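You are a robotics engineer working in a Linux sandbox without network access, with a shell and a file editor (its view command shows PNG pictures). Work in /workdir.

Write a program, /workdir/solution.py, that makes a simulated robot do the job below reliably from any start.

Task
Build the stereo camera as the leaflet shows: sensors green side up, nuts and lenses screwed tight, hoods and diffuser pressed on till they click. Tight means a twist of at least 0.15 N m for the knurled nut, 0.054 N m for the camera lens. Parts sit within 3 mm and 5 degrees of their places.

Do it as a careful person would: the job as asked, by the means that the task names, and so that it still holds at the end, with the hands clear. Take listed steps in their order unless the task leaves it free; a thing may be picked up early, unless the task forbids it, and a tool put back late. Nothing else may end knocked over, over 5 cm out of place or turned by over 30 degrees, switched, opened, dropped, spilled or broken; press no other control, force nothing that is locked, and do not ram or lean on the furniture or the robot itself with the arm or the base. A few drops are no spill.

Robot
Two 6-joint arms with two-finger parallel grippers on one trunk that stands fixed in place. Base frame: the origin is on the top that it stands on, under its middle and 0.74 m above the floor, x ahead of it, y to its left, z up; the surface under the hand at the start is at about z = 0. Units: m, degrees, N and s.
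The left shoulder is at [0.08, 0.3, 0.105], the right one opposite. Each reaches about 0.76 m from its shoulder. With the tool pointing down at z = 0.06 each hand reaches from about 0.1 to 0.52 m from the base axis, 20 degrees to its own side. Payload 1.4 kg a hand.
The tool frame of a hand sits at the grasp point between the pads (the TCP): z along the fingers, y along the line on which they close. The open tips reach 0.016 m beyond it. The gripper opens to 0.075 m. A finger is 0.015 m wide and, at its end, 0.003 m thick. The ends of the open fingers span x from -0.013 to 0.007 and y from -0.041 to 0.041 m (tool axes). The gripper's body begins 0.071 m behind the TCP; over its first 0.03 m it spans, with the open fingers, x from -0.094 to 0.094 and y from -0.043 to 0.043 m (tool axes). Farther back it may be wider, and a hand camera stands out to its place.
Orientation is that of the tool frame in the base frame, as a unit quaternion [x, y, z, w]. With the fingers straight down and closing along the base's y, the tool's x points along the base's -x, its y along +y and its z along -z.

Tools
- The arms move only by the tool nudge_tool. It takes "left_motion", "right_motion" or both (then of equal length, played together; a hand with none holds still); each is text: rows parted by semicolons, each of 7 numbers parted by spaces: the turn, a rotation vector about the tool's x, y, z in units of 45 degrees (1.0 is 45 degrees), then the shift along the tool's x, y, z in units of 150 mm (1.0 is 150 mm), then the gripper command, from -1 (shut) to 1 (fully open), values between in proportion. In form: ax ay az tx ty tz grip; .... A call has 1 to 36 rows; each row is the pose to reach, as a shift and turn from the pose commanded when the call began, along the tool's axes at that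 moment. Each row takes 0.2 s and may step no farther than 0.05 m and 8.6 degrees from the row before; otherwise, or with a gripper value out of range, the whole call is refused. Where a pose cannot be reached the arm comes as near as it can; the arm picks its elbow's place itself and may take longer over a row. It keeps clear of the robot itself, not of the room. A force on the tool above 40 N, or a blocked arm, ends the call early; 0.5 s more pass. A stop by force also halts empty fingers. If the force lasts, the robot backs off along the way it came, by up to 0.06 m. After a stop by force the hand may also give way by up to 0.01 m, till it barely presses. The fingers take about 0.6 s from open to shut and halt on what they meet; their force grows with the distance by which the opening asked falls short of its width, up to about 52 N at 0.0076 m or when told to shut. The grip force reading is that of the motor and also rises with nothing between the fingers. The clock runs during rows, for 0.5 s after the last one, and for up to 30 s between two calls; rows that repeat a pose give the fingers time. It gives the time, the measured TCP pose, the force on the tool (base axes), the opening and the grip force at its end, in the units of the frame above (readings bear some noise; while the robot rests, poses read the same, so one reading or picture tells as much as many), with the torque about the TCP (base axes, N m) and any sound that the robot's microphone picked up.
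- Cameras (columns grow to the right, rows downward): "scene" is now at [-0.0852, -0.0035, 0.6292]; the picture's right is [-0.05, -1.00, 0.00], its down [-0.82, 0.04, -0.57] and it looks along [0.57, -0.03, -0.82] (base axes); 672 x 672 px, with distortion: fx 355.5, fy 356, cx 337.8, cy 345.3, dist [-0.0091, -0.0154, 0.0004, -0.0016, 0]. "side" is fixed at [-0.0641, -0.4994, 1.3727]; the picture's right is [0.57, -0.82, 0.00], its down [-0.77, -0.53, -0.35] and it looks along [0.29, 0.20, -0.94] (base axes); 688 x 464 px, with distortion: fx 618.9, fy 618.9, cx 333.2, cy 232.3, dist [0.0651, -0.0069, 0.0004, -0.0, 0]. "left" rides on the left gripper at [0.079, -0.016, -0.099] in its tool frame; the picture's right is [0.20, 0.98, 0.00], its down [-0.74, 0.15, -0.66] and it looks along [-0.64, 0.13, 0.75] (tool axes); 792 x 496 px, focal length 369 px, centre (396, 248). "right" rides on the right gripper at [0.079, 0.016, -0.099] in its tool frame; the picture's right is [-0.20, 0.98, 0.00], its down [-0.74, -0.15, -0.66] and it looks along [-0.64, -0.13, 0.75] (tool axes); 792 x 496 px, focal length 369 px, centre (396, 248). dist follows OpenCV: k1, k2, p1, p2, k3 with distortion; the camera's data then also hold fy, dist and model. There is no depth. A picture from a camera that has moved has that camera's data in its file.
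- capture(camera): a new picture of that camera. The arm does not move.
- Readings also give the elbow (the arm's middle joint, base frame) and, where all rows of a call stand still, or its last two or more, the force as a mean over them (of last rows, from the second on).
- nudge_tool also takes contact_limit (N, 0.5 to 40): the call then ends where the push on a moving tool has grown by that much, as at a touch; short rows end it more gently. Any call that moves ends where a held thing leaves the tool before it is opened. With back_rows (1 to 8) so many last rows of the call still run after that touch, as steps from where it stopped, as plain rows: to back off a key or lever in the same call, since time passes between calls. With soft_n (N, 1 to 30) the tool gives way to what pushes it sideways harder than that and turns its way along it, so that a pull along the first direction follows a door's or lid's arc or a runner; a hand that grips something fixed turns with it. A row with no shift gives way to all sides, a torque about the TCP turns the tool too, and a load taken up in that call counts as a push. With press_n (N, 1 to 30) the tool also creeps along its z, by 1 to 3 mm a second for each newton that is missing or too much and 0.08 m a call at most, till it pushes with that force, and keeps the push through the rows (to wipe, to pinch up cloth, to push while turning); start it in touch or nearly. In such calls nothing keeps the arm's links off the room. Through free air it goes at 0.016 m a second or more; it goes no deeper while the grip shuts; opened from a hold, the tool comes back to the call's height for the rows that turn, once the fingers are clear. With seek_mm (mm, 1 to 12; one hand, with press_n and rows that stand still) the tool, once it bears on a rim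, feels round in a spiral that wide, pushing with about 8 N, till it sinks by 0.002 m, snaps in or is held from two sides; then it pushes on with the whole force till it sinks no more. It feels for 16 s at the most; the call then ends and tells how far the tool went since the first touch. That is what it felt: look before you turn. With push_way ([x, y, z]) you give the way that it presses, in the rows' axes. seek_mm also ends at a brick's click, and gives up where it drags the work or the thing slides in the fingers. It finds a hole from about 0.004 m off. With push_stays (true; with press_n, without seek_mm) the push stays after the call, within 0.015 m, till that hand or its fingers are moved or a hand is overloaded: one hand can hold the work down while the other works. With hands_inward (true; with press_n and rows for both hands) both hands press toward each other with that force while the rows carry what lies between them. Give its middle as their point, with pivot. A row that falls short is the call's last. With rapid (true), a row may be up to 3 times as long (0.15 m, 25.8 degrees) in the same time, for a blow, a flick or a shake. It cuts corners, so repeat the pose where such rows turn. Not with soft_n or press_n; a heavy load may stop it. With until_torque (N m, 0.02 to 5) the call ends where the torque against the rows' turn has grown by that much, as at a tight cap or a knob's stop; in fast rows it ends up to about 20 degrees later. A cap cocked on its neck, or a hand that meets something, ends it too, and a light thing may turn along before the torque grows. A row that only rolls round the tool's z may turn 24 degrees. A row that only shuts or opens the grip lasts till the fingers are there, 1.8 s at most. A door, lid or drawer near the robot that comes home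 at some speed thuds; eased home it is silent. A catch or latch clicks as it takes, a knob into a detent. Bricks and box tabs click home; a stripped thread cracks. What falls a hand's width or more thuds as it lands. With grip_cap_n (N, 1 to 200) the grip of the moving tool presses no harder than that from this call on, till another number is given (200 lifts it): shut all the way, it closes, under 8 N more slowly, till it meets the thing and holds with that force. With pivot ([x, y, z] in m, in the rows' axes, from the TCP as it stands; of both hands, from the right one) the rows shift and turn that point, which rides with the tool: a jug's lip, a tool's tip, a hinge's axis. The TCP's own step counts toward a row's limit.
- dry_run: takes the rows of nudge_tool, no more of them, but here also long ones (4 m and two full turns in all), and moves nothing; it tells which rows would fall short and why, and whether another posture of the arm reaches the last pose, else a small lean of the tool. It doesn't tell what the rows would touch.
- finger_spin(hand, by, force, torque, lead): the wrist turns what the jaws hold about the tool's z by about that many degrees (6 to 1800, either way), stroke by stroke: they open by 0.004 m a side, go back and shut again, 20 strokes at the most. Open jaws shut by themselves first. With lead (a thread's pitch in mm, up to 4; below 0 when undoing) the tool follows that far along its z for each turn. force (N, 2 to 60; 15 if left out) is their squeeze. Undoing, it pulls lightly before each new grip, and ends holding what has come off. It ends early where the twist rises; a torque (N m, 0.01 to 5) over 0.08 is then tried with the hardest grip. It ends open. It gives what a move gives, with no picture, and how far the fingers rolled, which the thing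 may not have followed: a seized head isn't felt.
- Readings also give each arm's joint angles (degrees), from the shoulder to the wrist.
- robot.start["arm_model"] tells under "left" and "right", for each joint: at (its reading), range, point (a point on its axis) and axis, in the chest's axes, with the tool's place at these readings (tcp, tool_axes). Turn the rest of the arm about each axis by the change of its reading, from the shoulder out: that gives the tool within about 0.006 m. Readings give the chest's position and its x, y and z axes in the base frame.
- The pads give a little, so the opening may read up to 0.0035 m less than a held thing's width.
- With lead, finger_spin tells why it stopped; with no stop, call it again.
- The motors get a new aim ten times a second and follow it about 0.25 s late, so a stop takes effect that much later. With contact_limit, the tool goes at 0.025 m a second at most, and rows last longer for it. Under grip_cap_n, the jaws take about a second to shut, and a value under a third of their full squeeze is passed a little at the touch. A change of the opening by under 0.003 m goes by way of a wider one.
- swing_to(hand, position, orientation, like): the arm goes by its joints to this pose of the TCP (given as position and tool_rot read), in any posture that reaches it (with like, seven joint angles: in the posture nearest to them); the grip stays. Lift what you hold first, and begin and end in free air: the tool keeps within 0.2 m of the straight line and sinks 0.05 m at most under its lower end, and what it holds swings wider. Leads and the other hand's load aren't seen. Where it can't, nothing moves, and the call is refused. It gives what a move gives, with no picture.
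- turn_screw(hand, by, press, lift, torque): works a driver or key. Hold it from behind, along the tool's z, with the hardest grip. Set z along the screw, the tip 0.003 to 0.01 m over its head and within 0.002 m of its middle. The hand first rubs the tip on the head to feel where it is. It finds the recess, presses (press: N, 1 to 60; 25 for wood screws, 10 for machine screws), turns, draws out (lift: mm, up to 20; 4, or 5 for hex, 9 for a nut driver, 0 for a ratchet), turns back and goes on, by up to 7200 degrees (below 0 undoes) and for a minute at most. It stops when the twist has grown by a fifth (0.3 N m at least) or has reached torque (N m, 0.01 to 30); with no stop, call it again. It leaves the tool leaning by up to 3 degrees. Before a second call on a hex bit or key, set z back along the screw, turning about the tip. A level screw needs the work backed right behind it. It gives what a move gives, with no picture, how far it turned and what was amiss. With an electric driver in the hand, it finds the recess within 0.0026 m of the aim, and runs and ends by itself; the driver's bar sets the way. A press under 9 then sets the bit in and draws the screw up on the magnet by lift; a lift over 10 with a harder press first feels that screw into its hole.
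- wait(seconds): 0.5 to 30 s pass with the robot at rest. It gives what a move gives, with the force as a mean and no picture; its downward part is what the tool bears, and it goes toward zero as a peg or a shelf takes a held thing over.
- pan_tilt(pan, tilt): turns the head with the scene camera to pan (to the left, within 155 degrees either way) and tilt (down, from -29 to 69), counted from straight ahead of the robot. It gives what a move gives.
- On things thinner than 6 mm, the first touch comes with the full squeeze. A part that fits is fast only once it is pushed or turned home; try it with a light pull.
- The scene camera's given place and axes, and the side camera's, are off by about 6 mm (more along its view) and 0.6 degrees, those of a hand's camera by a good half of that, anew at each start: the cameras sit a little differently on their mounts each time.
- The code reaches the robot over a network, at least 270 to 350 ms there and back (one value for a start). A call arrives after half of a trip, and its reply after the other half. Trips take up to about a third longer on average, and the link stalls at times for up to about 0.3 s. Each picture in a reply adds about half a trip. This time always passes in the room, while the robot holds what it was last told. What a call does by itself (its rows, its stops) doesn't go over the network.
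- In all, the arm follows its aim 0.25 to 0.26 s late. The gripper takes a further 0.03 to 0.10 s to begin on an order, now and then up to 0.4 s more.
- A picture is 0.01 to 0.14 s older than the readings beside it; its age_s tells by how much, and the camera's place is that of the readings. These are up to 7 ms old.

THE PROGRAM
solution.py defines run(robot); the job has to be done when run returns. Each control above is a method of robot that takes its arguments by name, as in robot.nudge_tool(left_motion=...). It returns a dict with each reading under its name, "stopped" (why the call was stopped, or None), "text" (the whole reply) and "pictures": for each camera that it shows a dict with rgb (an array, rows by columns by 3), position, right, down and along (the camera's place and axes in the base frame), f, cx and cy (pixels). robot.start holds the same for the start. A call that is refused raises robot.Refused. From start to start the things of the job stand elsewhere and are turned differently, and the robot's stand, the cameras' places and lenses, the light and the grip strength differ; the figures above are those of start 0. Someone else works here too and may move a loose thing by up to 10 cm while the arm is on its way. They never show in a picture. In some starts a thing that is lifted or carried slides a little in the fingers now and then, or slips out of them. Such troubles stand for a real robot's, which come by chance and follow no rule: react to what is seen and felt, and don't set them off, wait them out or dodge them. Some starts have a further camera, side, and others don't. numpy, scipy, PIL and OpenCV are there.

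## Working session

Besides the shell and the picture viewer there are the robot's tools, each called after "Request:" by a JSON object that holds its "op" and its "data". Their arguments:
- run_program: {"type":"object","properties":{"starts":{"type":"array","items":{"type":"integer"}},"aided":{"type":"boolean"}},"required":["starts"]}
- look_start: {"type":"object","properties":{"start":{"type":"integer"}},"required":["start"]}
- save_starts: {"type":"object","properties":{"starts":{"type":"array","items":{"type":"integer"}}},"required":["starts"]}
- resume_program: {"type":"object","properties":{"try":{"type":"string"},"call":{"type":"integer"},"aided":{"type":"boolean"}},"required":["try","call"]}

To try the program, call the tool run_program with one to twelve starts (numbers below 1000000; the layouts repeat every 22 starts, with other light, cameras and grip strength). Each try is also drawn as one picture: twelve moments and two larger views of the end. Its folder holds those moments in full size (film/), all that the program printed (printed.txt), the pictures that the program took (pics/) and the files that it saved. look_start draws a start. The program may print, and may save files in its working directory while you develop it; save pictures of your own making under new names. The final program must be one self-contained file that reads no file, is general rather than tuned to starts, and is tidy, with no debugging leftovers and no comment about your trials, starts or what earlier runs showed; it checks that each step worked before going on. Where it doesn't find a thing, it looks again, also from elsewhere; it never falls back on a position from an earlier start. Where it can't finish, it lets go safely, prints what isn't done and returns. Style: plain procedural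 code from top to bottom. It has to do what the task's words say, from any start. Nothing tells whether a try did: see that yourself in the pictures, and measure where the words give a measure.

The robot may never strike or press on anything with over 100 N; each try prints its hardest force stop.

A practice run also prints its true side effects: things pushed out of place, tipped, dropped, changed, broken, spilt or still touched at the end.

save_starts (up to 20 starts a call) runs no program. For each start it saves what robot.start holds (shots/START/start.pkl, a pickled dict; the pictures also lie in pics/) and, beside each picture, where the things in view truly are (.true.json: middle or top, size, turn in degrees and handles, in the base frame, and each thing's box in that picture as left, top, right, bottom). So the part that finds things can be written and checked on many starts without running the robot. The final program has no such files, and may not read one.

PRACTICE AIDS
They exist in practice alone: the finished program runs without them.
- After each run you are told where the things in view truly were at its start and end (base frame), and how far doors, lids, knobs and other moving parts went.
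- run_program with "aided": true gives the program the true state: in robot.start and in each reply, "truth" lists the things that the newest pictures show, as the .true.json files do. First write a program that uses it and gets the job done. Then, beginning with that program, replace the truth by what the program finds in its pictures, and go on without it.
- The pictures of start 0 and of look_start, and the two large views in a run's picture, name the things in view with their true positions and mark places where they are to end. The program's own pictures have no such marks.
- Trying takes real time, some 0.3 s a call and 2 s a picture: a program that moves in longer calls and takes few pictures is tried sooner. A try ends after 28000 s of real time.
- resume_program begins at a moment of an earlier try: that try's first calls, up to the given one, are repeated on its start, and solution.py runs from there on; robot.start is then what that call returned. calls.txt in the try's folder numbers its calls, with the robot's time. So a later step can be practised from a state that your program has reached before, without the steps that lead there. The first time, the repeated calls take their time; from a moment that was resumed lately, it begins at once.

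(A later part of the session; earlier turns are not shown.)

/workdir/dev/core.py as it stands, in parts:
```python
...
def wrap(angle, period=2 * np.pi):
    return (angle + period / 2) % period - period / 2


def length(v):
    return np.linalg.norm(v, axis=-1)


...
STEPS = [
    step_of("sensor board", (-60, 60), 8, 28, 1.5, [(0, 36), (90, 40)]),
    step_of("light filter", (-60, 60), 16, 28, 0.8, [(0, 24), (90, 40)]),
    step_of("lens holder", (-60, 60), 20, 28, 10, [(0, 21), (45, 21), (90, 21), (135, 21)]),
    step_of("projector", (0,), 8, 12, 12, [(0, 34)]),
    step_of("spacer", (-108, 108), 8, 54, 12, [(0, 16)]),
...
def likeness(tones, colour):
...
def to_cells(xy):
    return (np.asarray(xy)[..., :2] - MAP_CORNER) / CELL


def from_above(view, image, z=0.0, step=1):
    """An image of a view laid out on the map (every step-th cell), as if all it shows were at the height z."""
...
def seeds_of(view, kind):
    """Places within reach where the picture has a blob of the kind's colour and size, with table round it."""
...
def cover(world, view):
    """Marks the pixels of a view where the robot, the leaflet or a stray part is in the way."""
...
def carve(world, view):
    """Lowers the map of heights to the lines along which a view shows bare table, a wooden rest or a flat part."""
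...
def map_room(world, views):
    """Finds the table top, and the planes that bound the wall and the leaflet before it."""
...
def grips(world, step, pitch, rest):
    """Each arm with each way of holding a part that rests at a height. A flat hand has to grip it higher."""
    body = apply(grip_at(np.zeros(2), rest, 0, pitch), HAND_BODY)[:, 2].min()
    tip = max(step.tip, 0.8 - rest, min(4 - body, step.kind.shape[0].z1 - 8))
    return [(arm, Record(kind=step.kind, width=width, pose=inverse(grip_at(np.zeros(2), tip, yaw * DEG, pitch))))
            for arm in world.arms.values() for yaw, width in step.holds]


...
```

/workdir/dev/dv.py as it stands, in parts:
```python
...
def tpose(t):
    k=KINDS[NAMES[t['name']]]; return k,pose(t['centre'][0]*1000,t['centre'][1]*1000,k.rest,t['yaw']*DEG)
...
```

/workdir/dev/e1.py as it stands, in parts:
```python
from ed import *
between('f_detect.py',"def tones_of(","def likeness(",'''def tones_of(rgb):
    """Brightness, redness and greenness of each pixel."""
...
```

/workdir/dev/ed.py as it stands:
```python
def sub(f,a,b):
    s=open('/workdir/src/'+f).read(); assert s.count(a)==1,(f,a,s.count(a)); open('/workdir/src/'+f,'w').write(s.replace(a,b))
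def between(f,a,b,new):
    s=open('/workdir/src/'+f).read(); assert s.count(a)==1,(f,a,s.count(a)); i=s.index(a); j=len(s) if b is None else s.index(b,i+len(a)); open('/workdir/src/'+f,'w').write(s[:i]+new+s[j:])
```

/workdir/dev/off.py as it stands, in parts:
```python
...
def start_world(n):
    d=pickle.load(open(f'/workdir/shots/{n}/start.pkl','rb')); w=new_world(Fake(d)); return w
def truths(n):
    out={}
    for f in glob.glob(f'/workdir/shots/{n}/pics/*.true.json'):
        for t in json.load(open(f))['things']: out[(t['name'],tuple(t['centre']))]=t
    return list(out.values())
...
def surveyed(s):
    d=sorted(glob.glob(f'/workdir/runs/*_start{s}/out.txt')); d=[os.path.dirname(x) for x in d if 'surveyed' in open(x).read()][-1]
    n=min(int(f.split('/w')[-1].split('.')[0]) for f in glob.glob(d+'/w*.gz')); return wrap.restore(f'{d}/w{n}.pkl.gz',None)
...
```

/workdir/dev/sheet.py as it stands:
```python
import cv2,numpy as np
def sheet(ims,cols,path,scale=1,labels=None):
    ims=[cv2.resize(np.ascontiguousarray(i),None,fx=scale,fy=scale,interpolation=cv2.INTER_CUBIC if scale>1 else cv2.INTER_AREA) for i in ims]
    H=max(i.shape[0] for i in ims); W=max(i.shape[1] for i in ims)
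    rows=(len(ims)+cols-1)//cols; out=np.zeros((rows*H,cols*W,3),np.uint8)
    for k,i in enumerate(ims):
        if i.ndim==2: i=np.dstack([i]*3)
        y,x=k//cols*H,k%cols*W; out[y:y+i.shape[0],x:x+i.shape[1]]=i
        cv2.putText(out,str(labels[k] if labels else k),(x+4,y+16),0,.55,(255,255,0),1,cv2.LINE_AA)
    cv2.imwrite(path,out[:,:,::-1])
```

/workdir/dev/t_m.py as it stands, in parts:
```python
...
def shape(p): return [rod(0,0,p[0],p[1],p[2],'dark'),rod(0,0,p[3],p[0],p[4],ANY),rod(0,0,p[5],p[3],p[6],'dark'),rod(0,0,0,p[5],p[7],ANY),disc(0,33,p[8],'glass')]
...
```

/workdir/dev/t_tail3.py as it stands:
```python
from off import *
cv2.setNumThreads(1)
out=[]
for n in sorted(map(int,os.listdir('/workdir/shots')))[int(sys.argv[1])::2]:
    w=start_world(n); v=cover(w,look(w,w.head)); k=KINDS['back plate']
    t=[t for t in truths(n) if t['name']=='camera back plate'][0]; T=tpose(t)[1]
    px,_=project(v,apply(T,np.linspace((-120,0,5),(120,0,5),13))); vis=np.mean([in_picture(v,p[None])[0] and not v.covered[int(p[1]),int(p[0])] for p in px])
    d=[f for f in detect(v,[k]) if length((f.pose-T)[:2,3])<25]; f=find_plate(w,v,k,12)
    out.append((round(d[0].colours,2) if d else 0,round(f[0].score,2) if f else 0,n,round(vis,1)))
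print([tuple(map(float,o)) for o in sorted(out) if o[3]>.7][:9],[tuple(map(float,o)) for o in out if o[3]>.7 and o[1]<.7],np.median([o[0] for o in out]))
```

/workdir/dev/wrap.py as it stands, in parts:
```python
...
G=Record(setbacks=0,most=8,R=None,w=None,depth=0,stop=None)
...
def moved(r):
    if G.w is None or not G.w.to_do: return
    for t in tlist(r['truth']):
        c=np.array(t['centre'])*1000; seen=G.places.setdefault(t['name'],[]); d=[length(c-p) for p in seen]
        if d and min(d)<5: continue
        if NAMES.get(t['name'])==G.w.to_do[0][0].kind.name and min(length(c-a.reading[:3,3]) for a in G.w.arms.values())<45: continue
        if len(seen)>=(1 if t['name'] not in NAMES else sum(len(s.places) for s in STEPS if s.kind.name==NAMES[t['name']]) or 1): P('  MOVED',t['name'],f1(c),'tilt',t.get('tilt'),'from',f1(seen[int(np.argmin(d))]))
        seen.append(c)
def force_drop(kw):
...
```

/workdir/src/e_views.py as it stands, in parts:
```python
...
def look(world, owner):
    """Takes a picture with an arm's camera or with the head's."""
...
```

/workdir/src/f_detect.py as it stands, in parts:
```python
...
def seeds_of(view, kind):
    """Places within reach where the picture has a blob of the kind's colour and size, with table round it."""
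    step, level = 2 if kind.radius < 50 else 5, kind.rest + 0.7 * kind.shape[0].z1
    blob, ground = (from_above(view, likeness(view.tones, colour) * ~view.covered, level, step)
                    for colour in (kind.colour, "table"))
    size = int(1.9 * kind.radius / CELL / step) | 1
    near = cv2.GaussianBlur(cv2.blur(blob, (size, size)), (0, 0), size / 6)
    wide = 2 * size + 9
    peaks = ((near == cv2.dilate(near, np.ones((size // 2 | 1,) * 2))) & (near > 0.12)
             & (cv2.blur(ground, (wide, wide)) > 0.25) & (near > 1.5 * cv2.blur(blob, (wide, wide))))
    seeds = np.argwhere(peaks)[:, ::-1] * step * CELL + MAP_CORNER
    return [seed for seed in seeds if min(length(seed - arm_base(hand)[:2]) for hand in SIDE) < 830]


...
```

View /workdir/view/c.png

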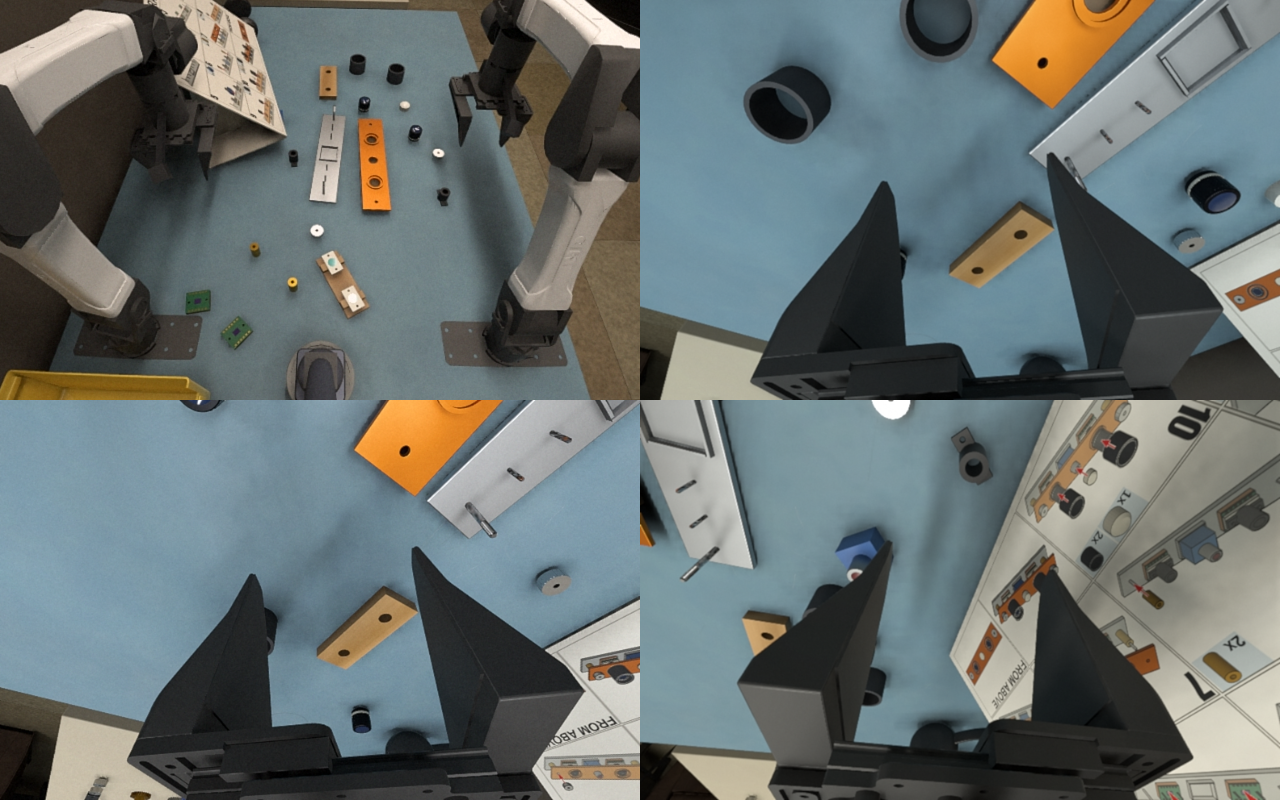

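```bash
cd /workdir/dev; sed -i "s/k=KINDS\['back plate'\]$/k=KINDS['back plate']; carve(w,v); map_room(w,[v]); cover(w,v)/" t_tail3.py; export OMP_NUM_THREADS=1 OPENBLAS_NUM_THREADS=1; (python t_tail3.py 0 & python t_tail3.py 1; wait) | cut -c1-900
```

```text
[(0.0, 0.0, 4.0, 1.0), (0.0, 0.0, 6.0, 1.0), (0.0, 0.0, 22.0, 1.0), (0.0, 0.0, 26.0, 1.0), (0.0, 0.0, 36.0, 1.0), (0.0, 0.0, 239.0, 1.0), (0.0, 0.0, 255.0, 1.0), (0.77, 0.78, 18.0, 1.0), (0.78, 0.77, 243.0, 1.0)] [(0.0, 0.0, 4.0, 1.0), (0.0, 0.0, 6.0, 1.0), (0.0, 0.0, 22.0, 1.0), (0.0, 0.0, 26.0, 1.0), (0.0, 0.0, 36.0, 1.0), (0.0, 0.0, 239.0, 1.0), (0.0, 0.0, 255.0, 1.0)] 0.9
[(0.0, 0.0, 17.0, 1.0), (0.0, 0.0, 202.0, 1.0), (0.0, 0.0, 204.0, 1.0), (0.0, 0.0, 220.0, 1.0), (0.0, 0.0, 224.0, 1.0), (0.0, 0.0, 234.0, 1.0), (0.0, 0.0, 242.0, 1.0), (0.0, 0.0, 246.0, 1.0), (0.0, 0.0, 248.0, 1.0)] [(0.0, 0.0, 17.0, 1.0), (0.0, 0.0, 202.0, 1.0), (0.0, 0.0, 204.0, 1.0), (0.0, 0.0, 220.0, 1.0), (0.0, 0.0, 224.0, 1.0), (0.0, 0.0, 234.0, 1.0), (0.0, 0.0, 242.0, 1.0), (0.0, 0.0, 246.0, 1.0), (0.0, 0.0, 248.0, 1.0), (0.0, 0.0, 256.0, 1.0)] 0.89
```

```bash
cd /workdir/dev; cat > t_tail4.py <<'E'
from off import *
for n in (4,6,22,26,36,239,255,17,202,204,220,18,243,1,2,3):
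    w=start_world(n); v=cover(w,look(w,w.head)); k=KINDS['back plate']; carve(w,v); map_room(w,[v]); cover(w,v)
    t=[t for t in truths(n) if t['name']=='camera back plate'][0]; T=tpose(t)[1]
    step,level=5,5
    blob, ground = (from_above(v, likeness(v.tones, colour) * ~v.covered, level, step) for colour in (k.colour, "table"))
    size = int(1.9 * k.radius / CELL / step) | 1
    near = cv2.GaussianBlur(cv2.blur(blob, (size, size)), (0, 0), size / 6); wide=2*size+9
    c,r=(to_cells(T[:2,3])/5).astype(int)
    print(n,f'near {near[r,c]:.2f} wide {cv2.blur(blob,(wide,wide))[r,c]:.2f} ground {cv2.blur(ground,(wide,wide))[r,c]:.2f}',[round(length(s-T[:2,3])) for s in seeds_of(v,k)])
E
python t_tail4.py
```

```text
4 near 0.23 wide 0.16 ground 0.61 []
6 near 0.22 wide 0.12 ground 0.55 [274]
22 near 0.24 wide 0.17 ground 0.65 []
26 near 0.24 wide 0.16 ground 0.61 []
36 near 0.23 wide 0.16 ground 0.63 []
239 near 0.22 wide 0.15 ground 0.61 []
255 near 0.23 wide 0.16 ground 0.60 []
17 near 0.24 wide 0.16 ground 0.65 []
202 near 0.22 wide 0.15 ground 0.61 []
204 near 0.23 wide 0.13 ground 0.54 [261]
220 near 0.23 wide 0.16 ground 0.65 []
18 near 0.24 wide 0.08 ground 0.64 [8]
243 near 0.21 wide 0.06 ground 0.60 [32]
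1 near 0.22 wide 0.06 ground 0.60 [22, 719]
2 near 0.23 wide 0.06 ground 0.54 [7, 697]
3 near 0.23 wide 0.07 ground 0.63 [9, 703]
```

```bash
cd /workdir/dev; python - <<'E'
from ed import *
sub('f_detect.py',"""    step, level = 2 if kind.radius < 50 else 5, kind.rest + 0.7 * kind.shape[0].z1
    blob, ground = (from_above(view, likeness(view.tones, colour) * ~view.covered, level, step)""","""    (step, contrast), level = (2, 1.5) if kind.radius < 50 else (5, 1.1), kind.rest + 0.7 * kind.shape[0].z1
    blob, ground = (from_above(view, likeness(view.tones, colour) * ~view.covered, level, step)""")
sub('f_detect.py',"(near > 1.5 * cv2.blur(blob","(near > contrast * cv2.blur(blob")
E
python build.py; grep -n "r\[" wrap.py | cut -c1-170; cat > t_wrapcheck.py <<'E'
from off import *
import wrap,core
w=surveyed(22); wrap.G.w=w; wrap.G.places={}; wrap.G.R=Record(n=0,t=0)
wrap.moved({'truth':truths(22)}); wrap.moved({'truth':truths(23)[:3]})
a=w.arms['left']; st=STEPS[0]; a.load=grips(w,st,0,0)[0][1]; wrap.G.drops={17-len(w.to_do):(0,.5)}
def line_up():
    def travel():
        kw={'left_motion':';'.join(['0 0 0 0 0 0 -1']*8)}; print(wrap.force_drop(kw),kw)
    travel()
line_up()
E
python t_wrapcheck.py
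```

```text
49:    hook('calibrate_arm',None,lambda r,w,a: P('calibrated',a.hand,f1(a.error[:10]/DEG),f1(a.error[10:13]),'mount',f1((a.mount-a.given_mount)[:3,3]),'misfit',f1(np.perc
59:        G.fit=r; G.sus=G.sus+[r[1]]; caller=sys._getframe(2).f_code.co_name
60:        if v.shot.owner.hand and r[1]>.4:
61:            pickle.dump(dict(n=G.lastcap,caller=caller,shape=shape,T0=T,T=r[0],su=r[1],others=list(others),pose=v.pose,tool=v.tool,opening=v.opening,built=17-len(G.w.t
71:    def a_line(r,w,a,s,p): G.seat=r[0]; G.lift=s.lift; P('  lined',state(a,r[0]),f'sag {r[1]:.1f}')
77:    def a_seen(r,w,a,s,p,h): G.quiet=False; P(f'  seen z {r[1]:.2f} su {max(G.sus):.2f}')
80:    hook('stroke',None,lambda r,w,a,*x: P('   stroke',f'{r[0]/DEG:.0f}',r[1],'M',a.torque,f'open {a.opening:.1f}'))
108:    for t in tlist(r['truth']):
134:                if 'fall short' in r['text']: P('   dry',re.sub(r'(, \d+)+','..',r['text'])[:150])
138:                s.truth=r['truth']; moved(r)
145:                h='left' if 'left_motion' in kw else 'right'; P('   twist',r[h+'_wrist_torque'],r[h+'_opening'])
146:            if 'left_opening' in r: G.op=[r['left_opening'],r['right_opening']]
[0 0s]   MOVED camera back plate (350.0 262.0 27.0) tilt 0 from (351.0 -63.0 27.0)
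[0 0s]   MOVED sensor board (232.0 488.0 4.0) tilt 0 from (331.0 174.0 4.0)
[0 0s]   MOVED light filter (398.0 539.0 16.0) tilt 0 from (251.0 155.0 16.0)
[0 0s] DROP mode 0
True {'left_motion': '0 0 0 0 0 0 -1;0 0 0 0 0 0 -1;0 0 0 0 0 0 -1;0 0 0 0 0 0 0.093;0 0 0 0 0 0 0.093'}
```

Request:
{"op": "run_program", "data": {"starts": [100,101,102,103,104,105,106,107,108,109,110,111], "aided": true}}

```text
start 100: the program ran to its end; ended at 534 s after 282 calls; force stops 0; side effects: none; picture: runs/037_start100/film.png
truly, at the start (base frame, m): camera back plate middle [0.337, -0.09, 0.027], turned -43.0 degrees; sensor board middle [0.064, -0.06, 0.004], turned 142.0 degrees; light filter middle [0.14, 0.057, 0.016], turned -43.0 degrees; lens holder middle [0.352, 0.1, 0.012], turned -98.0 degrees; brass spacer middle [0.155, -0.059, 0.015], turned -163.0 degrees; sensor board middle [0.227, 0.191, 0.004], turned 74.0 degrees; light filter middle [0.194, 0.007, 0.016], turned -43.0 degrees; lens holder middle [0.076, 0.121, 0.012], turned -152.0 degrees; brass spacer middle [0.409, 0.142, 0.015], turned 157.0 degrees; blue projector middle [0.172, -0.217, 0.023], turned -48.0 degrees; orange front plate middle [0.291, -0.178, 0.019], turned -40.0 degrees; knurled nut middle [0.429, 0.028, 0.008], turned 55.0 degrees; camera lens middle [0.467, -0.1, 0.017], turned -43.0 degrees; lens hood middle [0.374, -0.351, 0.018], turned 137.0 degrees; knurled nut middle [0.722, -0.172, 0.008], turned -65.0 degrees; camera lens middle [0.541, -0.483, 0.017], turned -88.0 degrees
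truly, at the end (base frame, m): camera back plate middle [0.337, -0.09, 0.027], turned -43.0 degrees; sensor board middle [0.381, -0.131, 0.012], turned -43.0 degrees; light filter middle [0.293, -0.049, 0.018], turned -43.0 degrees; lens holder middle [0.352, 0.1, 0.012], turned -98.0 degrees; brass spacer middle [0.155, -0.059, 0.015], turned -163.0 degrees; sensor board middle [0.293, -0.05, 0.012], turned -43.0 degrees; light filter middle [0.258, -0.087, 0.002], turned -71.0 degrees; lens holder middle [0.076, 0.121, 0.012], turned -152.0 degrees; brass spacer middle [0.409, 0.142, 0.015], turned 157.0 degrees; blue projector middle [0.172, -0.217, 0.023], turned -48.0 degrees; orange front plate middle [0.291, -0.178, 0.019], turned -40.0 degrees; knurled nut middle [0.429, 0.028, 0.008], turned 55.0 degrees; camera lens middle [0.467, -0.1, 0.017], turned -43.0 degrees; lens hood middle [0.374, -0.351, 0.018], turned 137.0 degrees; knurled nut middle [0.722, -0.172, 0.008], turned -65.0 degrees; camera lens middle [0.541, -0.483, 0.017], turned -88.0 degrees

start 101: the program ran to its end; ended at 2567 s after 1523 calls; force stops 0; side effects: cam hood0 is still touched; picture: runs/037_start101/film.png
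truly, at the start (base frame, m): camera back plate middle [0.376, 0.136, 0.027], turned -93.0 degrees; sensor board middle [0.543, 0.423, 0.004], turned 53.0 degrees; light filter middle [0.329, 0.385, 0.016], turned -68.0 degrees; lens holder middle [0.244, 0.306, 0.012], turned -14.0 degrees; brass spacer middle [0.469, 0.31, 0.015], turned 29.0 degrees; sensor board middle [0.161, 0.414, 0.004], turned -90.0 degrees; light filter middle [0.356, 0.316, 0.016], turned -68.0 degrees; lens holder middle [0.31, 0.518, 0.012], turned -32.0 degrees; brass spacer middle [0.49, -0.074, 0.015], turned 149.0 degrees; blue projector middle [0.495, 0.258, 0.023], turned 61.0 degrees; orange front plate middle [0.276, 0.133, 0.019], turned -87.0 degrees; knurled nut middle [0.207, 0.133, 0.008], turned 87.0 degrees; camera lens middle [0.474, -0.028, 0.017], turned -144.0 degrees; lens hood middle [0.31, -0.272, 0.018], turned -125.0 degrees; knurled nut middle [0.44, -0.083, 0.008], turned 127.0 degrees; camera lens middle [0.247, -0.153, 0.017], turned -40.0 degrees
truly, at the end (base frame, m): camera back plate middle [0.377, 0.136, 0.027], turned -94.0 degrees; sensor board middle [0.381, 0.195, 0.012], turned -94.0 degrees; light filter middle [0.381, 0.195, 0.018], turned -94.0 degrees; lens holder middle [0.374, 0.076, 0.032], turned -95.0 degrees; brass spacer middle [0.371, 0.028, 0.023], turned -31.0 degrees; sensor board middle [0.373, 0.076, 0.012], turned 86.0 degrees; light filter middle [0.373, 0.076, 0.018], turned -94.0 degrees; lens holder middle [0.381, 0.195, 0.032], turned -94.0 degrees; brass spacer middle [0.384, 0.244, 0.023], turned -19.0 degrees; blue projector middle [0.377, 0.136, 0.031], turned -3.0 degrees; orange front plate middle [0.377, 0.136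, 0.042], turned -94.0 degrees; knurled nut middle [0.371, 0.028, 0.054], turned 39.0 degrees; camera lens middle [0.381, 0.195, 0.054], turned -108.0 degrees; lens hood middle [0.38, 0.196, 0.063], turned 34.0 degrees; knurled nut middle [0.384, 0.244, 0.054], turned -23.0 degrees; camera lens middle [0.374, 0.076, 0.054], turned 15.0 degrees

start 102: the program ran to its end; ended at 475 s after 244 calls; force stops 0; side effects: none; picture: runs/037_start102/film.png
truly, at the start (base frame, m): camera back plate middle [0.314, 0.055, 0.027], turned -134.0 degrees; sensor board middle [0.318, 0.399, 0.004], turned -136.0 degrees; light filter middle [0.588, 0.297, 0.016], turned -142.0 degrees; lens holder middle [0.483, 0.153, 0.012], turned -23.0 degrees; brass spacer middle [0.225, 0.299, 0.015], turned 163.0 degrees; sensor board middle [0.424, 0.242, 0.004], turned 122.0 degrees; light filter middle [0.529, 0.252, 0.016], turned -142.0 degrees; lens holder middle [0.493, 0.028, 0.012], turned -91.0 degrees; brass spacer middle [0.684, 0.154, 0.015], turned -118.0 degrees; blue projector middle [0.365, -0.076, 0.023], turned 8.0 degrees; orange front plate middle [0.27, 0.124, 0.019], turned -136.0 degrees; knurled nut middle [0.241, -0.24, 0.008], turned 153.0 degrees; camera lens middle [0.083, -0.111, 0.017], turned -53.0 degrees; lens hood middle [0.28, -0.148, 0.018], turned -50.0 degrees; knurled nut middle [0.439, 0.052, 0.008], turned -9.0 degrees; camera lens middle [0.141, -0.026, 0.017], turned -5.0 degrees
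truly, at the end (base frame, m): camera back plate middle [0.314, 0.055, 0.027], turned -134.0 degrees; sensor board middle [0.272, 0.012, 0.012], turned 46.0 degrees; light filter middle [0.588, 0.297, 0.016], turned -142.0 degrees; lens holder middle [0.483, 0.153, 0.012], turned -23.0 degrees; brass spacer middle [0.225, 0.299, 0.015], turned 163.0 degrees; sensor board middle [0.353, 0.103, 0.026], turned -135.0 degrees; light filter middle [0.529, 0.252, 0.016], turned -142.0 degrees; lens holder middle [0.493, 0.028, 0.012], turned -91.0 degrees; brass spacer middle [0.684, 0.154, 0.015], turned -118.0 degrees; blue projector middle [0.365, -0.076, 0.023], turned 8.0 degrees; orange front plate middle [0.27, 0.124, 0.019], turned -136.0 degrees; knurled nut middle [0.241, -0.24, 0.008], turned 153.0 degrees; camera lens middle [0.083, -0.111, 0.017], turned -53.0 degrees; lens hood middle [0.28, -0.148, 0.018], turned -50.0 degrees; knurled nut middle [0.439, 0.052, 0.008], turned -9.0 degrees; camera lens middle [0.141, -0.026, 0.017], turned -5.0 degrees

start 103: the program ran to its end; ended at 777 s after 380 calls; force stops 0; side effects: none; picture: runs/037_start103/film.png
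truly, at the start (base frame, m): camera back plate middle [0.347, 0.211, 0.027], turned -84.0 degrees; sensor board middle [0.428, 0.383, 0.004], turned 36.0 degrees; light filter middle [0.346, 0.554, 0.016], turned -115.0 degrees; lens holder middle [0.434, 0.599, 0.012], turned 67.0 degrees; brass spacer middle [0.134, 0.181, 0.015], turned 12.0 degrees; sensor board middle [0.184, 0.456, 0.004], turned -158.0 degrees; light filter middle [0.315, 0.487, 0.016], turned -115.0 degrees; lens holder middle [0.298, 0.404, 0.012], turned 119.0 degrees; brass spacer middle [0.406, 0.049, 0.015], turned -159.0 degrees; blue projector middle [0.441, 0.226, 0.023], turned 82.0 degrees; orange front plate middle [0.245, 0.22, 0.019], turned -90.0 degrees; knurled nut middle [0.458, 0.123, 0.008], turned 90.0 degrees; camera lens middle [0.169, 0.234, 0.017], turned -112.0 degrees; lens hood middle [0.123, 0.116, 0.018], turned 155.0 degrees; knurled nut middle [0.443, 0.0, 0.008], turned -3.0 degrees; camera lens middle [0.154, -0.132, 0.017], turned 24.0 degrees
truly, at the end (base frame, m): camera back plate middle [0.347, 0.211, 0.027], turned -84.0 degrees; sensor board middle [0.341, 0.271, 0.012], turned -85.0 degrees; light filter middle [0.341, 0.271, 0.018], turned 95.0 degrees; lens holder middle [0.434, 0.599, 0.012], turned 67.0 degrees; brass spacer middle [0.134, 0.181, 0.015], turned 12.0 degrees; sensor board middle [0.353, 0.151, 0.012], turned 96.0 degrees; light filter middle [0.389, 0.217, 0.006], turned 87.0 degrees; lens holder middle [0.298, 0.404, 0.012], turned 119.0 degrees; brass spacer middle [0.406, 0.049, 0.015], turned -159.0 degrees; blue projector middle [0.441, 0.226, 0.023], turned 82.0 degrees; orange front plate middle [0.245, 0.22,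 0.019], turned -90.0 degrees; knurled nut middle [0.458, 0.123, 0.008], turned 90.0 degrees; camera lens middle [0.169, 0.234, 0.017], turned -112.0 degrees; lens hood middle [0.123, 0.116, 0.018], turned 155.0 degrees; knurled nut middle [0.443, 0.0, 0.008], turned -3.0 degrees; camera lens middle [0.154, -0.132, 0.017], turned 24.0 degrees

start 104: the program ran to its end; ended at 1616 s after 998 calls; force stops 0; side effects: none; picture: runs/037_start104/film.png
truly, at the start (base frame, m): camera back plate middle [0.312, 0.277, 0.027], turned -93.0 degrees; sensor board middle [0.233, 0.669, 0.004], turned 170.0 degrees; light filter middle [0.293, 0.577, 0.016], turned -122.0 degrees; lens holder middle [0.397, 0.28, 0.012], turned 165.0 degrees; brass spacer middle [0.17, 0.493, 0.015], turned 73.0 degrees; sensor board middle [0.429, 0.429, 0.004], turned 157.0 degrees; light filter middle [0.254, 0.515, 0.016], turned -122.0 degrees; lens holder middle [0.401, 0.601, 0.012], turned 67.0 degrees; brass spacer middle [0.556, 0.594, 0.015], turned -98.0 degrees; blue projector middle [0.373, 0.503, 0.023], turned -143.0 degrees; orange front plate middle [0.193, 0.23, 0.019], turned -97.0 degrees; knurled nut middle [0.094, 0.111, 0.008], turned 35.0 degrees; camera lens middle [0.306, 0.097, 0.017], turned -171.0 degrees; lens hood middle [0.149, 0.022, 0.018], turned 164.0 degrees; knurled nut middle [0.337, -0.126, 0.008], turned 94.0 degrees; camera lens middle [0.421, 0.072, 0.017], turned 83.0 degrees
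truly, at the end (base frame, m): camera back plate middle [0.312, 0.276, 0.027], turned -93.0 degrees; sensor board middle [0.31, 0.217, 0.012], turned 87.0 degrees; light filter middle [0.315, 0.336, 0.018], turned -92.0 degrees; lens holder middle [0.31, 0.216, 0.032], turned 87.0 degrees; brass spacer middle [0.307, 0.169, 0.023], turned 26.0 degrees; sensor board middle [0.315, 0.336, 0.012], turned 88.0 degrees; light filter middle [0.31, 0.217, 0.018], turned 87.0 degrees; lens holder middle [0.315, 0.336, 0.032], turned 86.0 degrees; brass spacer middle [0.317, 0.384, 0.023], turned -24.0 degrees; blue projector middle [0.312, 0.276, 0.031], turned 177.0 degrees; orange front plate middle [0.312, 0.277, 0.042], turned 88.0 degrees; knurled nut middle [0.307, 0.168, 0.054], turned -12.0 degrees; camera lens middle [0.31, 0.216, 0.054], turned -130.0 degrees; lens hood middle [0.31, 0.217, 0.06], turned 145.0 degrees; knurled nut middle [0.317, 0.384, 0.054], turned 72.0 degrees; camera lens middle [0.315, 0.336, 0.054], turned -73.0 degrees

start 105: the program ran to its end; ended at 2075 s after 1219 calls; force stops 4, the hardest at 45 N; side effects: camera parts bin tipped; camera parts bin was pushed out of place; picture: runs/037_start105/film.png
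truly, at the start (base frame, m): camera back plate middle [0.355, -0.085, 0.027], turned -46.0 degrees; sensor board middle [0.38, 0.176, 0.004], turned -153.0 degrees; light filter middle [0.181, 0.082, 0.016], turned -40.0 degrees; lens holder middle [0.38, 0.295, 0.012], turned -125.0 degrees; brass spacer middle [0.187, 0.22, 0.015], turned 112.0 degrees; sensor board middle [0.125, 0.239, 0.004], turned 80.0 degrees; light filter middle [0.238, 0.035, 0.016], turned -40.0 degrees; lens holder middle [0.175, -0.201, 0.012], turned 112.0 degrees; brass spacer middle [0.131, -0.031, 0.015], turned -4.0 degrees; blue projector middle [0.467, -0.242, 0.023], turned 134.0 degrees; orange front plate middle [0.268, -0.121, 0.019], turned -39.0 degrees; knurled nut middle [0.408, 0.024, 0.008], turned 86.0 degrees; camera lens middle [0.511, -0.015, 0.017], turned -159.0 degrees; lens hood middle [0.308, -0.411, 0.018], turned 20.0 degrees; knurled nut middle [0.255, -0.22, 0.008], turned 84.0 degrees; camera lens middle [0.436, -0.04, 0.017], turned 180.0 degrees
truly, at the end (base frame, m): camera back plate middle [0.356, -0.084, 0.027], turned -46.0 degrees; sensor board middle [0.314, -0.042, 0.012], turned 134.0 degrees; light filter middle [0.398, -0.128, 0.018], turned 134.0 degrees; lens holder middle [0.397, -0.128, 0.032], turned -46.0 degrees; brass spacer middle [0.431, -0.162, 0.023], turned -8.0 degrees; sensor board middle [0.397, -0.128, 0.012], turned -46.0 degrees; light filter middle [0.314, -0.041, 0.018], turned -46.0 degrees; lens holder middle [0.314, -0.041, 0.032], turned 133.0 degrees; brass spacer middle [0.281, -0.006, 0.023], turned 83.0 degrees; blue projector middle [0.356, -0.084, 0.031], turned 134.0 degrees; orange front plate middle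 [0.356, -0.084, 0.042], turned -46.0 degrees; knurled nut middle [0.431, -0.162, 0.054], turned -4.0 degrees; camera lens middle [0.397, -0.128, 0.054], turned -161.0 degrees; lens hood middle [0.314, -0.041, 0.06], turned 77.0 degrees; knurled nut middle [0.281, -0.006, 0.054], turned -21.0 degrees; camera lens middle [0.314, -0.041, 0.054], turned 11.0 degrees

start 106: the program ran to its end; ended at 2365 s after 1253 calls; force stops 0; side effects: none; picture: runs/037_start106/film.png
truly, at the start (base frame, m): camera back plate middle [0.335, 0.114, 0.027], turned -90.0 degrees; sensor board middle [0.51, 0.379, 0.004], turned -65.0 degrees; light filter middle [0.431, 0.418, 0.016], turned -118.0 degrees; lens holder middle [0.438, 0.522, 0.012], turned 93.0 degrees; brass spacer middle [0.105, 0.12, 0.015], turned 105.0 degrees; sensor board middle [0.433, 0.095, 0.004], turned -73.0 degrees; light filter middle [0.396, 0.353, 0.016], turned -118.0 degrees; lens holder middle [0.279, 0.271, 0.012], turned 8.0 degrees; brass spacer middle [0.145, -0.003, 0.015], turned -102.0 degrees; blue projector middle [0.41, 0.246, 0.023], turned -33.0 degrees; orange front plate middle [0.253, 0.111, 0.019], turned -92.0 degrees; knurled nut middle [0.27, -0.167, 0.008], turned -113.0 degrees; camera lens middle [0.463, 0.004, 0.017], turned 5.0 degrees; lens hood middle [0.466, -0.24, 0.018], turned 44.0 degrees; knurled nut middle [0.117, -0.066, 0.008], turned -125.0 degrees; camera lens middle [0.283, -0.23, 0.017], turned 15.0 degrees
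truly, at the end (base frame, m): camera back plate middle [0.335, 0.114, 0.027], turned -90.0 degrees; sensor board middle [0.335, 0.053, 0.012], turned -91.0 degrees; light filter middle [0.335, 0.174, 0.018], turned 89.0 degrees; lens holder middle [0.335, 0.054, 0.032], turned 89.0 degrees; brass spacer middle [0.336, 0.222, 0.023], turned 125.0 degrees; sensor board middle [0.335, 0.174, 0.012], turned -91.0 degrees; light filter middle [0.335, 0.053, 0.018], turned 89.0 degrees; lens holder middle [0.335, 0.174, 0.032], turned 89.0 degrees; brass spacer middle [0.335, 0.006, 0.023], turned 134.0 degrees; blue projector middle [0.335, 0.114, 0.031], turned 0.0 degrees; orange front plate middle [0.335, 0.114, 0.042], turned -90.0 degrees; knurled nut middle [0.335, 0.006, 0.054], turned -83.0 degrees; camera lens middle [0.335, 0.174, 0.054], turned 20.0 degrees; lens hood middle [0.334, 0.054, 0.061], turned 90.0 degrees; knurled nut middle [0.335, 0.222, 0.054], turned -171.0 degrees; camera lens middle [0.335, 0.054, 0.054], turned -122.0 degrees

start 107: the program ran to its end; ended at 229 s after 128 calls; force stops 0; side effects: none; picture: runs/037_start107/film.png
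truly, at the start (base frame, m): camera back plate middle [0.389, -0.137, 0.027], turned -50.0 degrees; sensor board middle [0.183, -0.249, 0.004], turned 155.0 degrees; light filter middle [0.234, 0.22, 0.016], turned -73.0 degrees; lens holder middle [0.156, -0.017, 0.012], turned -66.0 degrees; brass spacer middle [0.206, -0.044, 0.015], turned -92.0 degrees; sensor board middle [0.083, -0.166, 0.004], turned -162.0 degrees; light filter middle [0.256, 0.149, 0.016], turned -73.0 degrees; lens holder middle [0.32, 0.072, 0.012], turned 130.0 degrees; brass spacer middle [0.477, 0.012, 0.015], turned 153.0 degrees; blue projector middle [0.395, 0.036, 0.023], turned 25.0 degrees; orange front plate middle [0.301, -0.166, 0.019], turned -45.0 degrees; knurled nut middle [0.147, -0.104, 0.008], turned 91.0 degrees; camera lens middle [0.505, -0.099, 0.017], turned 23.0 degrees; lens hood middle [0.341, -0.302, 0.018], turned -139.0 degrees; knurled nut middle [0.58, -0.09, 0.008], turned -60.0 degrees; camera lens middle [0.557, -0.399, 0.017], turned 40.0 degrees
truly, at the end (base frame, m): camera back plate middle [0.389, -0.137, 0.027], turned -50.0 degrees; sensor board middle [0.35, -0.092, 0.012], turned 130.0 degrees; light filter middle [0.234, 0.22, 0.016], turned -73.0 degrees; lens holder middle [0.156, -0.017, 0.012], turned -66.0 degrees; brass spacer middle [0.206, -0.044, 0.015], turned -92.0 degrees; sensor board middle [0.083, -0.166, 0.004], turned -162.0 degrees; light filter middle [0.256, 0.149, 0.016], turned -73.0 degrees; lens holder middle [0.32, 0.072, 0.012], turned 130.0 degrees; brass spacer middle [0.477, 0.012, 0.015], turned 153.0 degrees; blue projector middle [0.395, 0.036, 0.023], turned 25.0 degrees; orange front plate middle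 [0.301, -0.166, 0.019], turned -45.0 degrees; knurled nut middle [0.147, -0.104, 0.008], turned 91.0 degrees; camera lens middle [0.505, -0.099, 0.017], turned 23.0 degrees; lens hood middle [0.341, -0.302, 0.018], turned -139.0 degrees; knurled nut middle [0.58, -0.09, 0.008], turned -60.0 degrees; camera lens middle [0.557, -0.399, 0.017], turned 40.0 degrees

start 108: the program ran to its end; ended at 811 s after 484 calls; force stops 0; side effects: none; picture: runs/037_start108/film.png
truly, at the start (base frame, m): camera back plate middle [0.332, -0.224, 0.027], turned -84.0 degrees; sensor board middle [0.289, 0.191, 0.004], turned 20.0 degrees; light filter middle [0.31, 0.035, 0.016], turned -89.0 degrees; lens holder middle [0.513, -0.211, 0.012], turned -110.0 degrees; brass spacer middle [0.455, -0.129, 0.015], turned 180.0 degrees; sensor board middle [0.485, 0.136, 0.004], turned 6.0 degrees; light filter middle [0.311, -0.039, 0.016], turned -89.0 degrees; lens holder middle [0.318, 0.103, 0.012], turned -86.0 degrees; brass spacer middle [0.44, -0.171, 0.015], turned 81.0 degrees; blue projector middle [0.234, 0.025, 0.023], turned -89.0 degrees; orange front plate middle [0.23, -0.22, 0.019], turned -92.0 degrees; knurled nut middle [0.586, 0.053, 0.008], turned 118.0 degrees; camera lens middle [0.426, -0.247, 0.017], turned 91.0 degrees; lens hood middle [0.221, -0.518, 0.018], turned -167.0 degrees; knurled nut middle [0.466, -0.068, 0.008], turned 54.0 degrees; camera lens middle [0.111, -0.545, 0.017], turned -110.0 degrees
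truly, at the end (base frame, m): camera back plate middle [0.332, -0.224, 0.027], turned -84.0 degrees; sensor board middle [0.338, -0.284, 0.012], turned 96.0 degrees; light filter middle [0.326, -0.164, 0.018], turned -84.0 degrees; lens holder middle [0.326, -0.164, 0.032], turned 97.0 degrees; brass spacer middle [0.354, -0.317, 0.015], turned 137.0 degrees; sensor board middle [0.326, -0.164, 0.012], turned -85.0 degrees; light filter middle [0.339, -0.284, 0.018], turned -84.0 degrees; lens holder middle [0.339, -0.284, 0.032], turned -84.0 degrees; brass spacer middle [0.32, -0.117, 0.023], turned 96.0 degrees; blue projector middle [0.332, -0.223, 0.031], turned -174.0 degrees; orange front plate middle [0.23, -0.22, 0.019], turned -92.0 degrees; knurled nut middle [0.586, 0.053, 0.008], turned 118.0 degrees; camera lens middle [0.426, -0.247, 0.017], turned 91.0 degrees; lens hood middle [0.221, -0.518, 0.018], turned -167.0 degrees; knurled nut middle [0.466, -0.068, 0.008], turned 54.0 degrees; camera lens middle [0.111, -0.545, 0.017], turned -110.0 degrees

start 109: the program ran to its end; ended at 2234 s after 1174 calls; force stops 0; side effects: none; picture: runs/037_start109/film.png
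truly, at the start (base frame, m): camera back plate middle [0.346, 0.257, 0.027], turned -93.0 degrees; sensor board middle [0.607, 0.499, 0.004], turned 151.0 degrees; light filter middle [0.431, 0.545, 0.016], turned -103.0 degrees; lens holder middle [0.147, 0.543, 0.012], turned -145.0 degrees; brass spacer middle [0.482, 0.324, 0.015], turned 99.0 degrees; sensor board middle [0.258, 0.427, 0.004], turned -21.0 degrees; light filter middle [0.415, 0.473, 0.016], turned -103.0 degrees; lens holder middle [0.227, 0.538, 0.012], turned 109.0 degrees; brass spacer middle [0.276, 0.507, 0.015], turned 39.0 degrees; blue projector middle [0.243, 0.053, 0.023], turned 96.0 degrees; orange front plate middle [0.245, 0.231, 0.019], turned -90.0 degrees; knurled nut middle [0.452, 0.367, 0.008], turned 10.0 degrees; camera lens middle [0.218, -0.173, 0.017], turned -133.0 degrees; lens hood middle [0.467, -0.004, 0.018], turned -50.0 degrees; knurled nut middle [0.454, 0.257, 0.008], turned 59.0 degrees; camera lens middle [0.131, -0.072, 0.017], turned -168.0 degrees
truly, at the end (base frame, m): camera back plate middle [0.346, 0.256, 0.027], turned -93.0 degrees; sensor board middle [0.349, 0.316, 0.012], turned -93.0 degrees; light filter middle [0.343, 0.196, 0.018], turned 87.0 degrees; brass spacer middle [0.341, 0.148, 0.023], turned 153.0 degrees; sensor board middle [0.343, 0.196, 0.012], turned -93.0 degrees; light filter middle [0.349, 0.316, 0.018], turned -93.0 degrees; lens holder middle [0.349, 0.316, 0.031], turned 87.0 degrees; brass spacer middle [0.352, 0.364, 0.023], turned 66.0 degrees; blue projector middle [0.346, 0.256, 0.031], turned -3.0 degrees; orange front plate middle [0.346, 0.257, 0.042], turned -93.0 degrees; knurled nut middle [0.341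, 0.148, 0.054], turned -160.0 degrees; camera lens middle [0.349, 0.322, 0.057], turned -42.0 degrees; lens hood middle [0.467, -0.004, 0.018], turned -50.0 degrees; knurled nut middle [0.351, 0.364, 0.054], turned 53.0 degrees; camera lens middle [0.343, 0.196, 0.054], turned -97.0 degrees; lens hood middle [0.077, 0.116, 0.018], turned 122.0 degrees

start 110: the program ran to its end; ended at 2104 s after 1246 calls; force stops 0; side effects: cam lens0 is still touched; picture: runs/037_start110/film.png
truly, at the start (base frame, m): camera back plate middle [0.351, -0.063, 0.027], turned 132.0 degrees; sensor board middle [0.193, -0.148, 0.004], turned 102.0 degrees; light filter middle [0.185, 0.187, 0.016], turned -26.0 degrees; lens holder middle [0.066, 0.143, 0.012], turned -147.0 degrees; brass spacer middle [0.138, -0.166, 0.015], turned 133.0 degrees; sensor board middle [0.331, 0.174, 0.004], turned 141.0 degrees; light filter middle [0.251, 0.155, 0.016], turned -26.0 degrees; lens holder middle [0.201, -0.031, 0.012], turned 110.0 degrees; brass spacer middle [0.433, -0.031, 0.015], turned -70.0 degrees; blue projector middle [0.417, 0.07, 0.023], turned 68.0 degrees; orange front plate middle [0.316, -0.155, 0.019], turned -50.0 degrees; knurled nut middle [0.565, -0.079, 0.008], turned -174.0 degrees; camera lens middle [0.591, -0.467, 0.017], turned -57.0 degrees; lens hood middle [0.489, -0.33, 0.018], turned -67.0 degrees; knurled nut middle [0.381, -0.327, 0.008], turned 139.0 degrees; camera lens middle [0.534, -0.18, 0.017], turned 114.0 degrees
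truly, at the end (base frame, m): camera back plate middle [0.307, -0.031, 0.027], turned 124.0 degrees; sensor board middle [0.341, -0.081, 0.012], turned -56.0 degrees; light filter middle [0.341, -0.081, 0.018], turned -56.0 degrees; lens holder middle [0.341, -0.081, 0.032], turned -56.0 degrees; brass spacer middle [0.246, 0.058, 0.023], turned -42.0 degrees; sensor board middle [0.273, 0.018, 0.012], turned 124.0 degrees; light filter middle [0.274, 0.018, 0.018], turned -56.0 degrees; lens holder middle [0.274, 0.019, 0.036], turned 151.0 degrees; brass spacer middle [0.368, -0.121, 0.023], turned 138.0 degrees; blue projector middle [0.308, -0.031, 0.031], turned 34.0 degrees; orange front plate middle [0.308, -0.03, 0.042], turned -56.0 degrees; knurled nut middle [0.368, -0.121, 0.054], turned 65.0 degrees; camera lens middle [0.273, 0.009, 0.065], turned -176.0 degrees; lens hood middle [0.489, -0.33, 0.018], turned -67.0 degrees; knurled nut middle [0.247, 0.058, 0.054], turned 161.0 degrees; camera lens middle [0.26, 0.036, 0.063], turned -31.0 degrees

start 111: the program ran to its end; ended at 356 s after 169 calls; force stops 0; side effects: none; picture: runs/037_start111/film.png
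truly, at the start (base frame, m): camera back plate middle [0.35, 0.262, 0.027], turned -90.0 degrees; sensor board middle [0.232, 0.488, 0.004], turned 44.0 degrees; light filter middle [0.398, 0.539, 0.016], turned -102.0 degrees; lens holder middle [0.303, 0.45, 0.012], turned -177.0 degrees; brass spacer middle [0.497, 0.556, 0.015], turned -123.0 degrees; sensor board middle [0.151, 0.337, 0.004], turned 92.0 degrees; light filter middle [0.383, 0.467, 0.016], turned -102.0 degrees; lens holder middle [0.467, 0.461, 0.012], turned -49.0 degrees; brass spacer middle [0.169, 0.399, 0.015], turned -3.0 degrees; blue projector middle [0.409, 0.011, 0.023], turned -19.0 degrees; orange front plate middle [0.264, 0.219, 0.019], turned -84.0 degrees; knurled nut middle [0.161, 0.153, 0.008], turned -71.0 degrees; camera lens middle [0.484, 0.214, 0.017], turned -41.0 degrees; lens hood middle [0.179, 0.245, 0.018], turned -99.0 degrees; knurled nut middle [0.433, 0.171, 0.008], turned -86.0 degrees; camera lens middle [0.408, 0.107, 0.017], turned -87.0 degrees
truly, at the end (base frame, m): camera back plate middle [0.35, 0.262, 0.027], turned -90.0 degrees; sensor board middle [0.349, 0.322, 0.012], turned 90.0 degrees; light filter middle [0.398, 0.539, 0.016], turned -102.0 degrees; lens holder middle [0.303, 0.45, 0.012], turned -177.0 degrees; brass spacer middle [0.497, 0.556, 0.015], turned -123.0 degrees; sensor board middle [0.151, 0.337, 0.004], turned 92.0 degrees; light filter middle [0.383, 0.467, 0.016], turned -102.0 degrees; lens holder middle [0.467, 0.461, 0.012], turned -49.0 degrees; brass spacer middle [0.169, 0.399, 0.015], turned -3.0 degrees; blue projector middle [0.409, 0.011, 0.023], turned -19.0 degrees; orange front plate middle [0.264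, 0.219, 0.019], turned -84.0 degrees; knurled nut middle [0.161, 0.153, 0.008], turned -71.0 degrees; camera lens middle [0.484, 0.214, 0.017], turned -41.0 degrees; lens hood middle [0.179, 0.245, 0.018], turned -99.0 degrees; knurled nut middle [0.433, 0.171, 0.008], turned -86.0 degrees; camera lens middle [0.408, 0.107, 0.017], turned -87.0 degrees
```

```bash
cd /workdir/runs; for d in 037_*; do echo "== $d drops $(grep -c DROP $d/out.txt) parts $(grep ===== $d/out.txt | awk '{print $4,$5,$6}' | sed 's/cpu.*//' | uniq | wc -l): $(tail -3 $d/out.txt | tr '\n' '|' | cut -c1-230)"; done
```

```text
== 037_start100 drops 2 parts 4: [282 533s] ===== light filter 60 cpu110 03:16|[282 533s] too many setbacks|[282 533s] end cpu110|
== 037_start101 drops 6 parts 16: [1523 2566s]   lower -1.0 (-0.6 -0.5 2.8 0.0 -0.7 0.2) F(-0.9 0.4 -1.2) aim (-1.1 -0.2)|[1523 2566s] too many setbacks|[1523 2566s] end cpu203|
== 037_start102 drops 1 parts 2: [244 475s] ===== sensor board 60 cpu122 03:15|[244 475s] too many setbacks|[244 475s] end cpu122|
== 037_start103 drops 1 parts 4: [380 776s] ===== light filter 60 cpu191 03:21|[380 776s] too many setbacks|[380 776s] end cpu191|
== 037_start104 drops 6 parts 17: [995 1608s]   seen z 1.71 su 0.97|The camera is built.|[998 1616s] end cpu122|
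== 037_start105 drops 6 parts 17: [1216 2067s]   seen z 1.00 su 0.95|The camera is built.|[1219 2075s] end cpu204|
== 037_start106 drops 6 parts 16: [1253 2364s] ===== hood 60 cpu297 04:08|[1253 2364s] too many setbacks|[1253 2364s] end cpu298|
== 037_start107 drops 0 parts 2: [128 219s]    dry left hand would fall short: row 33.. (row 33: the arm would meet the robot's body; short by 0.019 m and 0.0 degrees; no clear posture reaches the last|[128 219s] too many setbacks|[128 219s] end cpu47|
== 037_start108 drops 3 parts 9: [484 810s] ===== spacer 108 cpu121 03:21|[484 810s] too many setbacks|[484 810s] end cpu122|
== 037_start109 drops 4 parts 14: [1172 2228s]  observe right True 0 of 6|[1174 2234s] too many setbacks|[1174 2234s] end cpu339|
== 037_start110 drops 5 parts 13: [1245 2102s]   lower -1.7 (6.8 -3.9 10.0 -0.5 -2.8 -0.3) F(0.4 -2.6 6.8) aim (-5.3 0.6)|[1246 2104s] too many setbacks|[1246 2104s] end cpu163|
== 037_start111 drops 0 parts 2: [169 356s] ===== sensor board 60 cpu111 03:13|[169 356s] too many setbacks|[169 356s] end cpu111|
```

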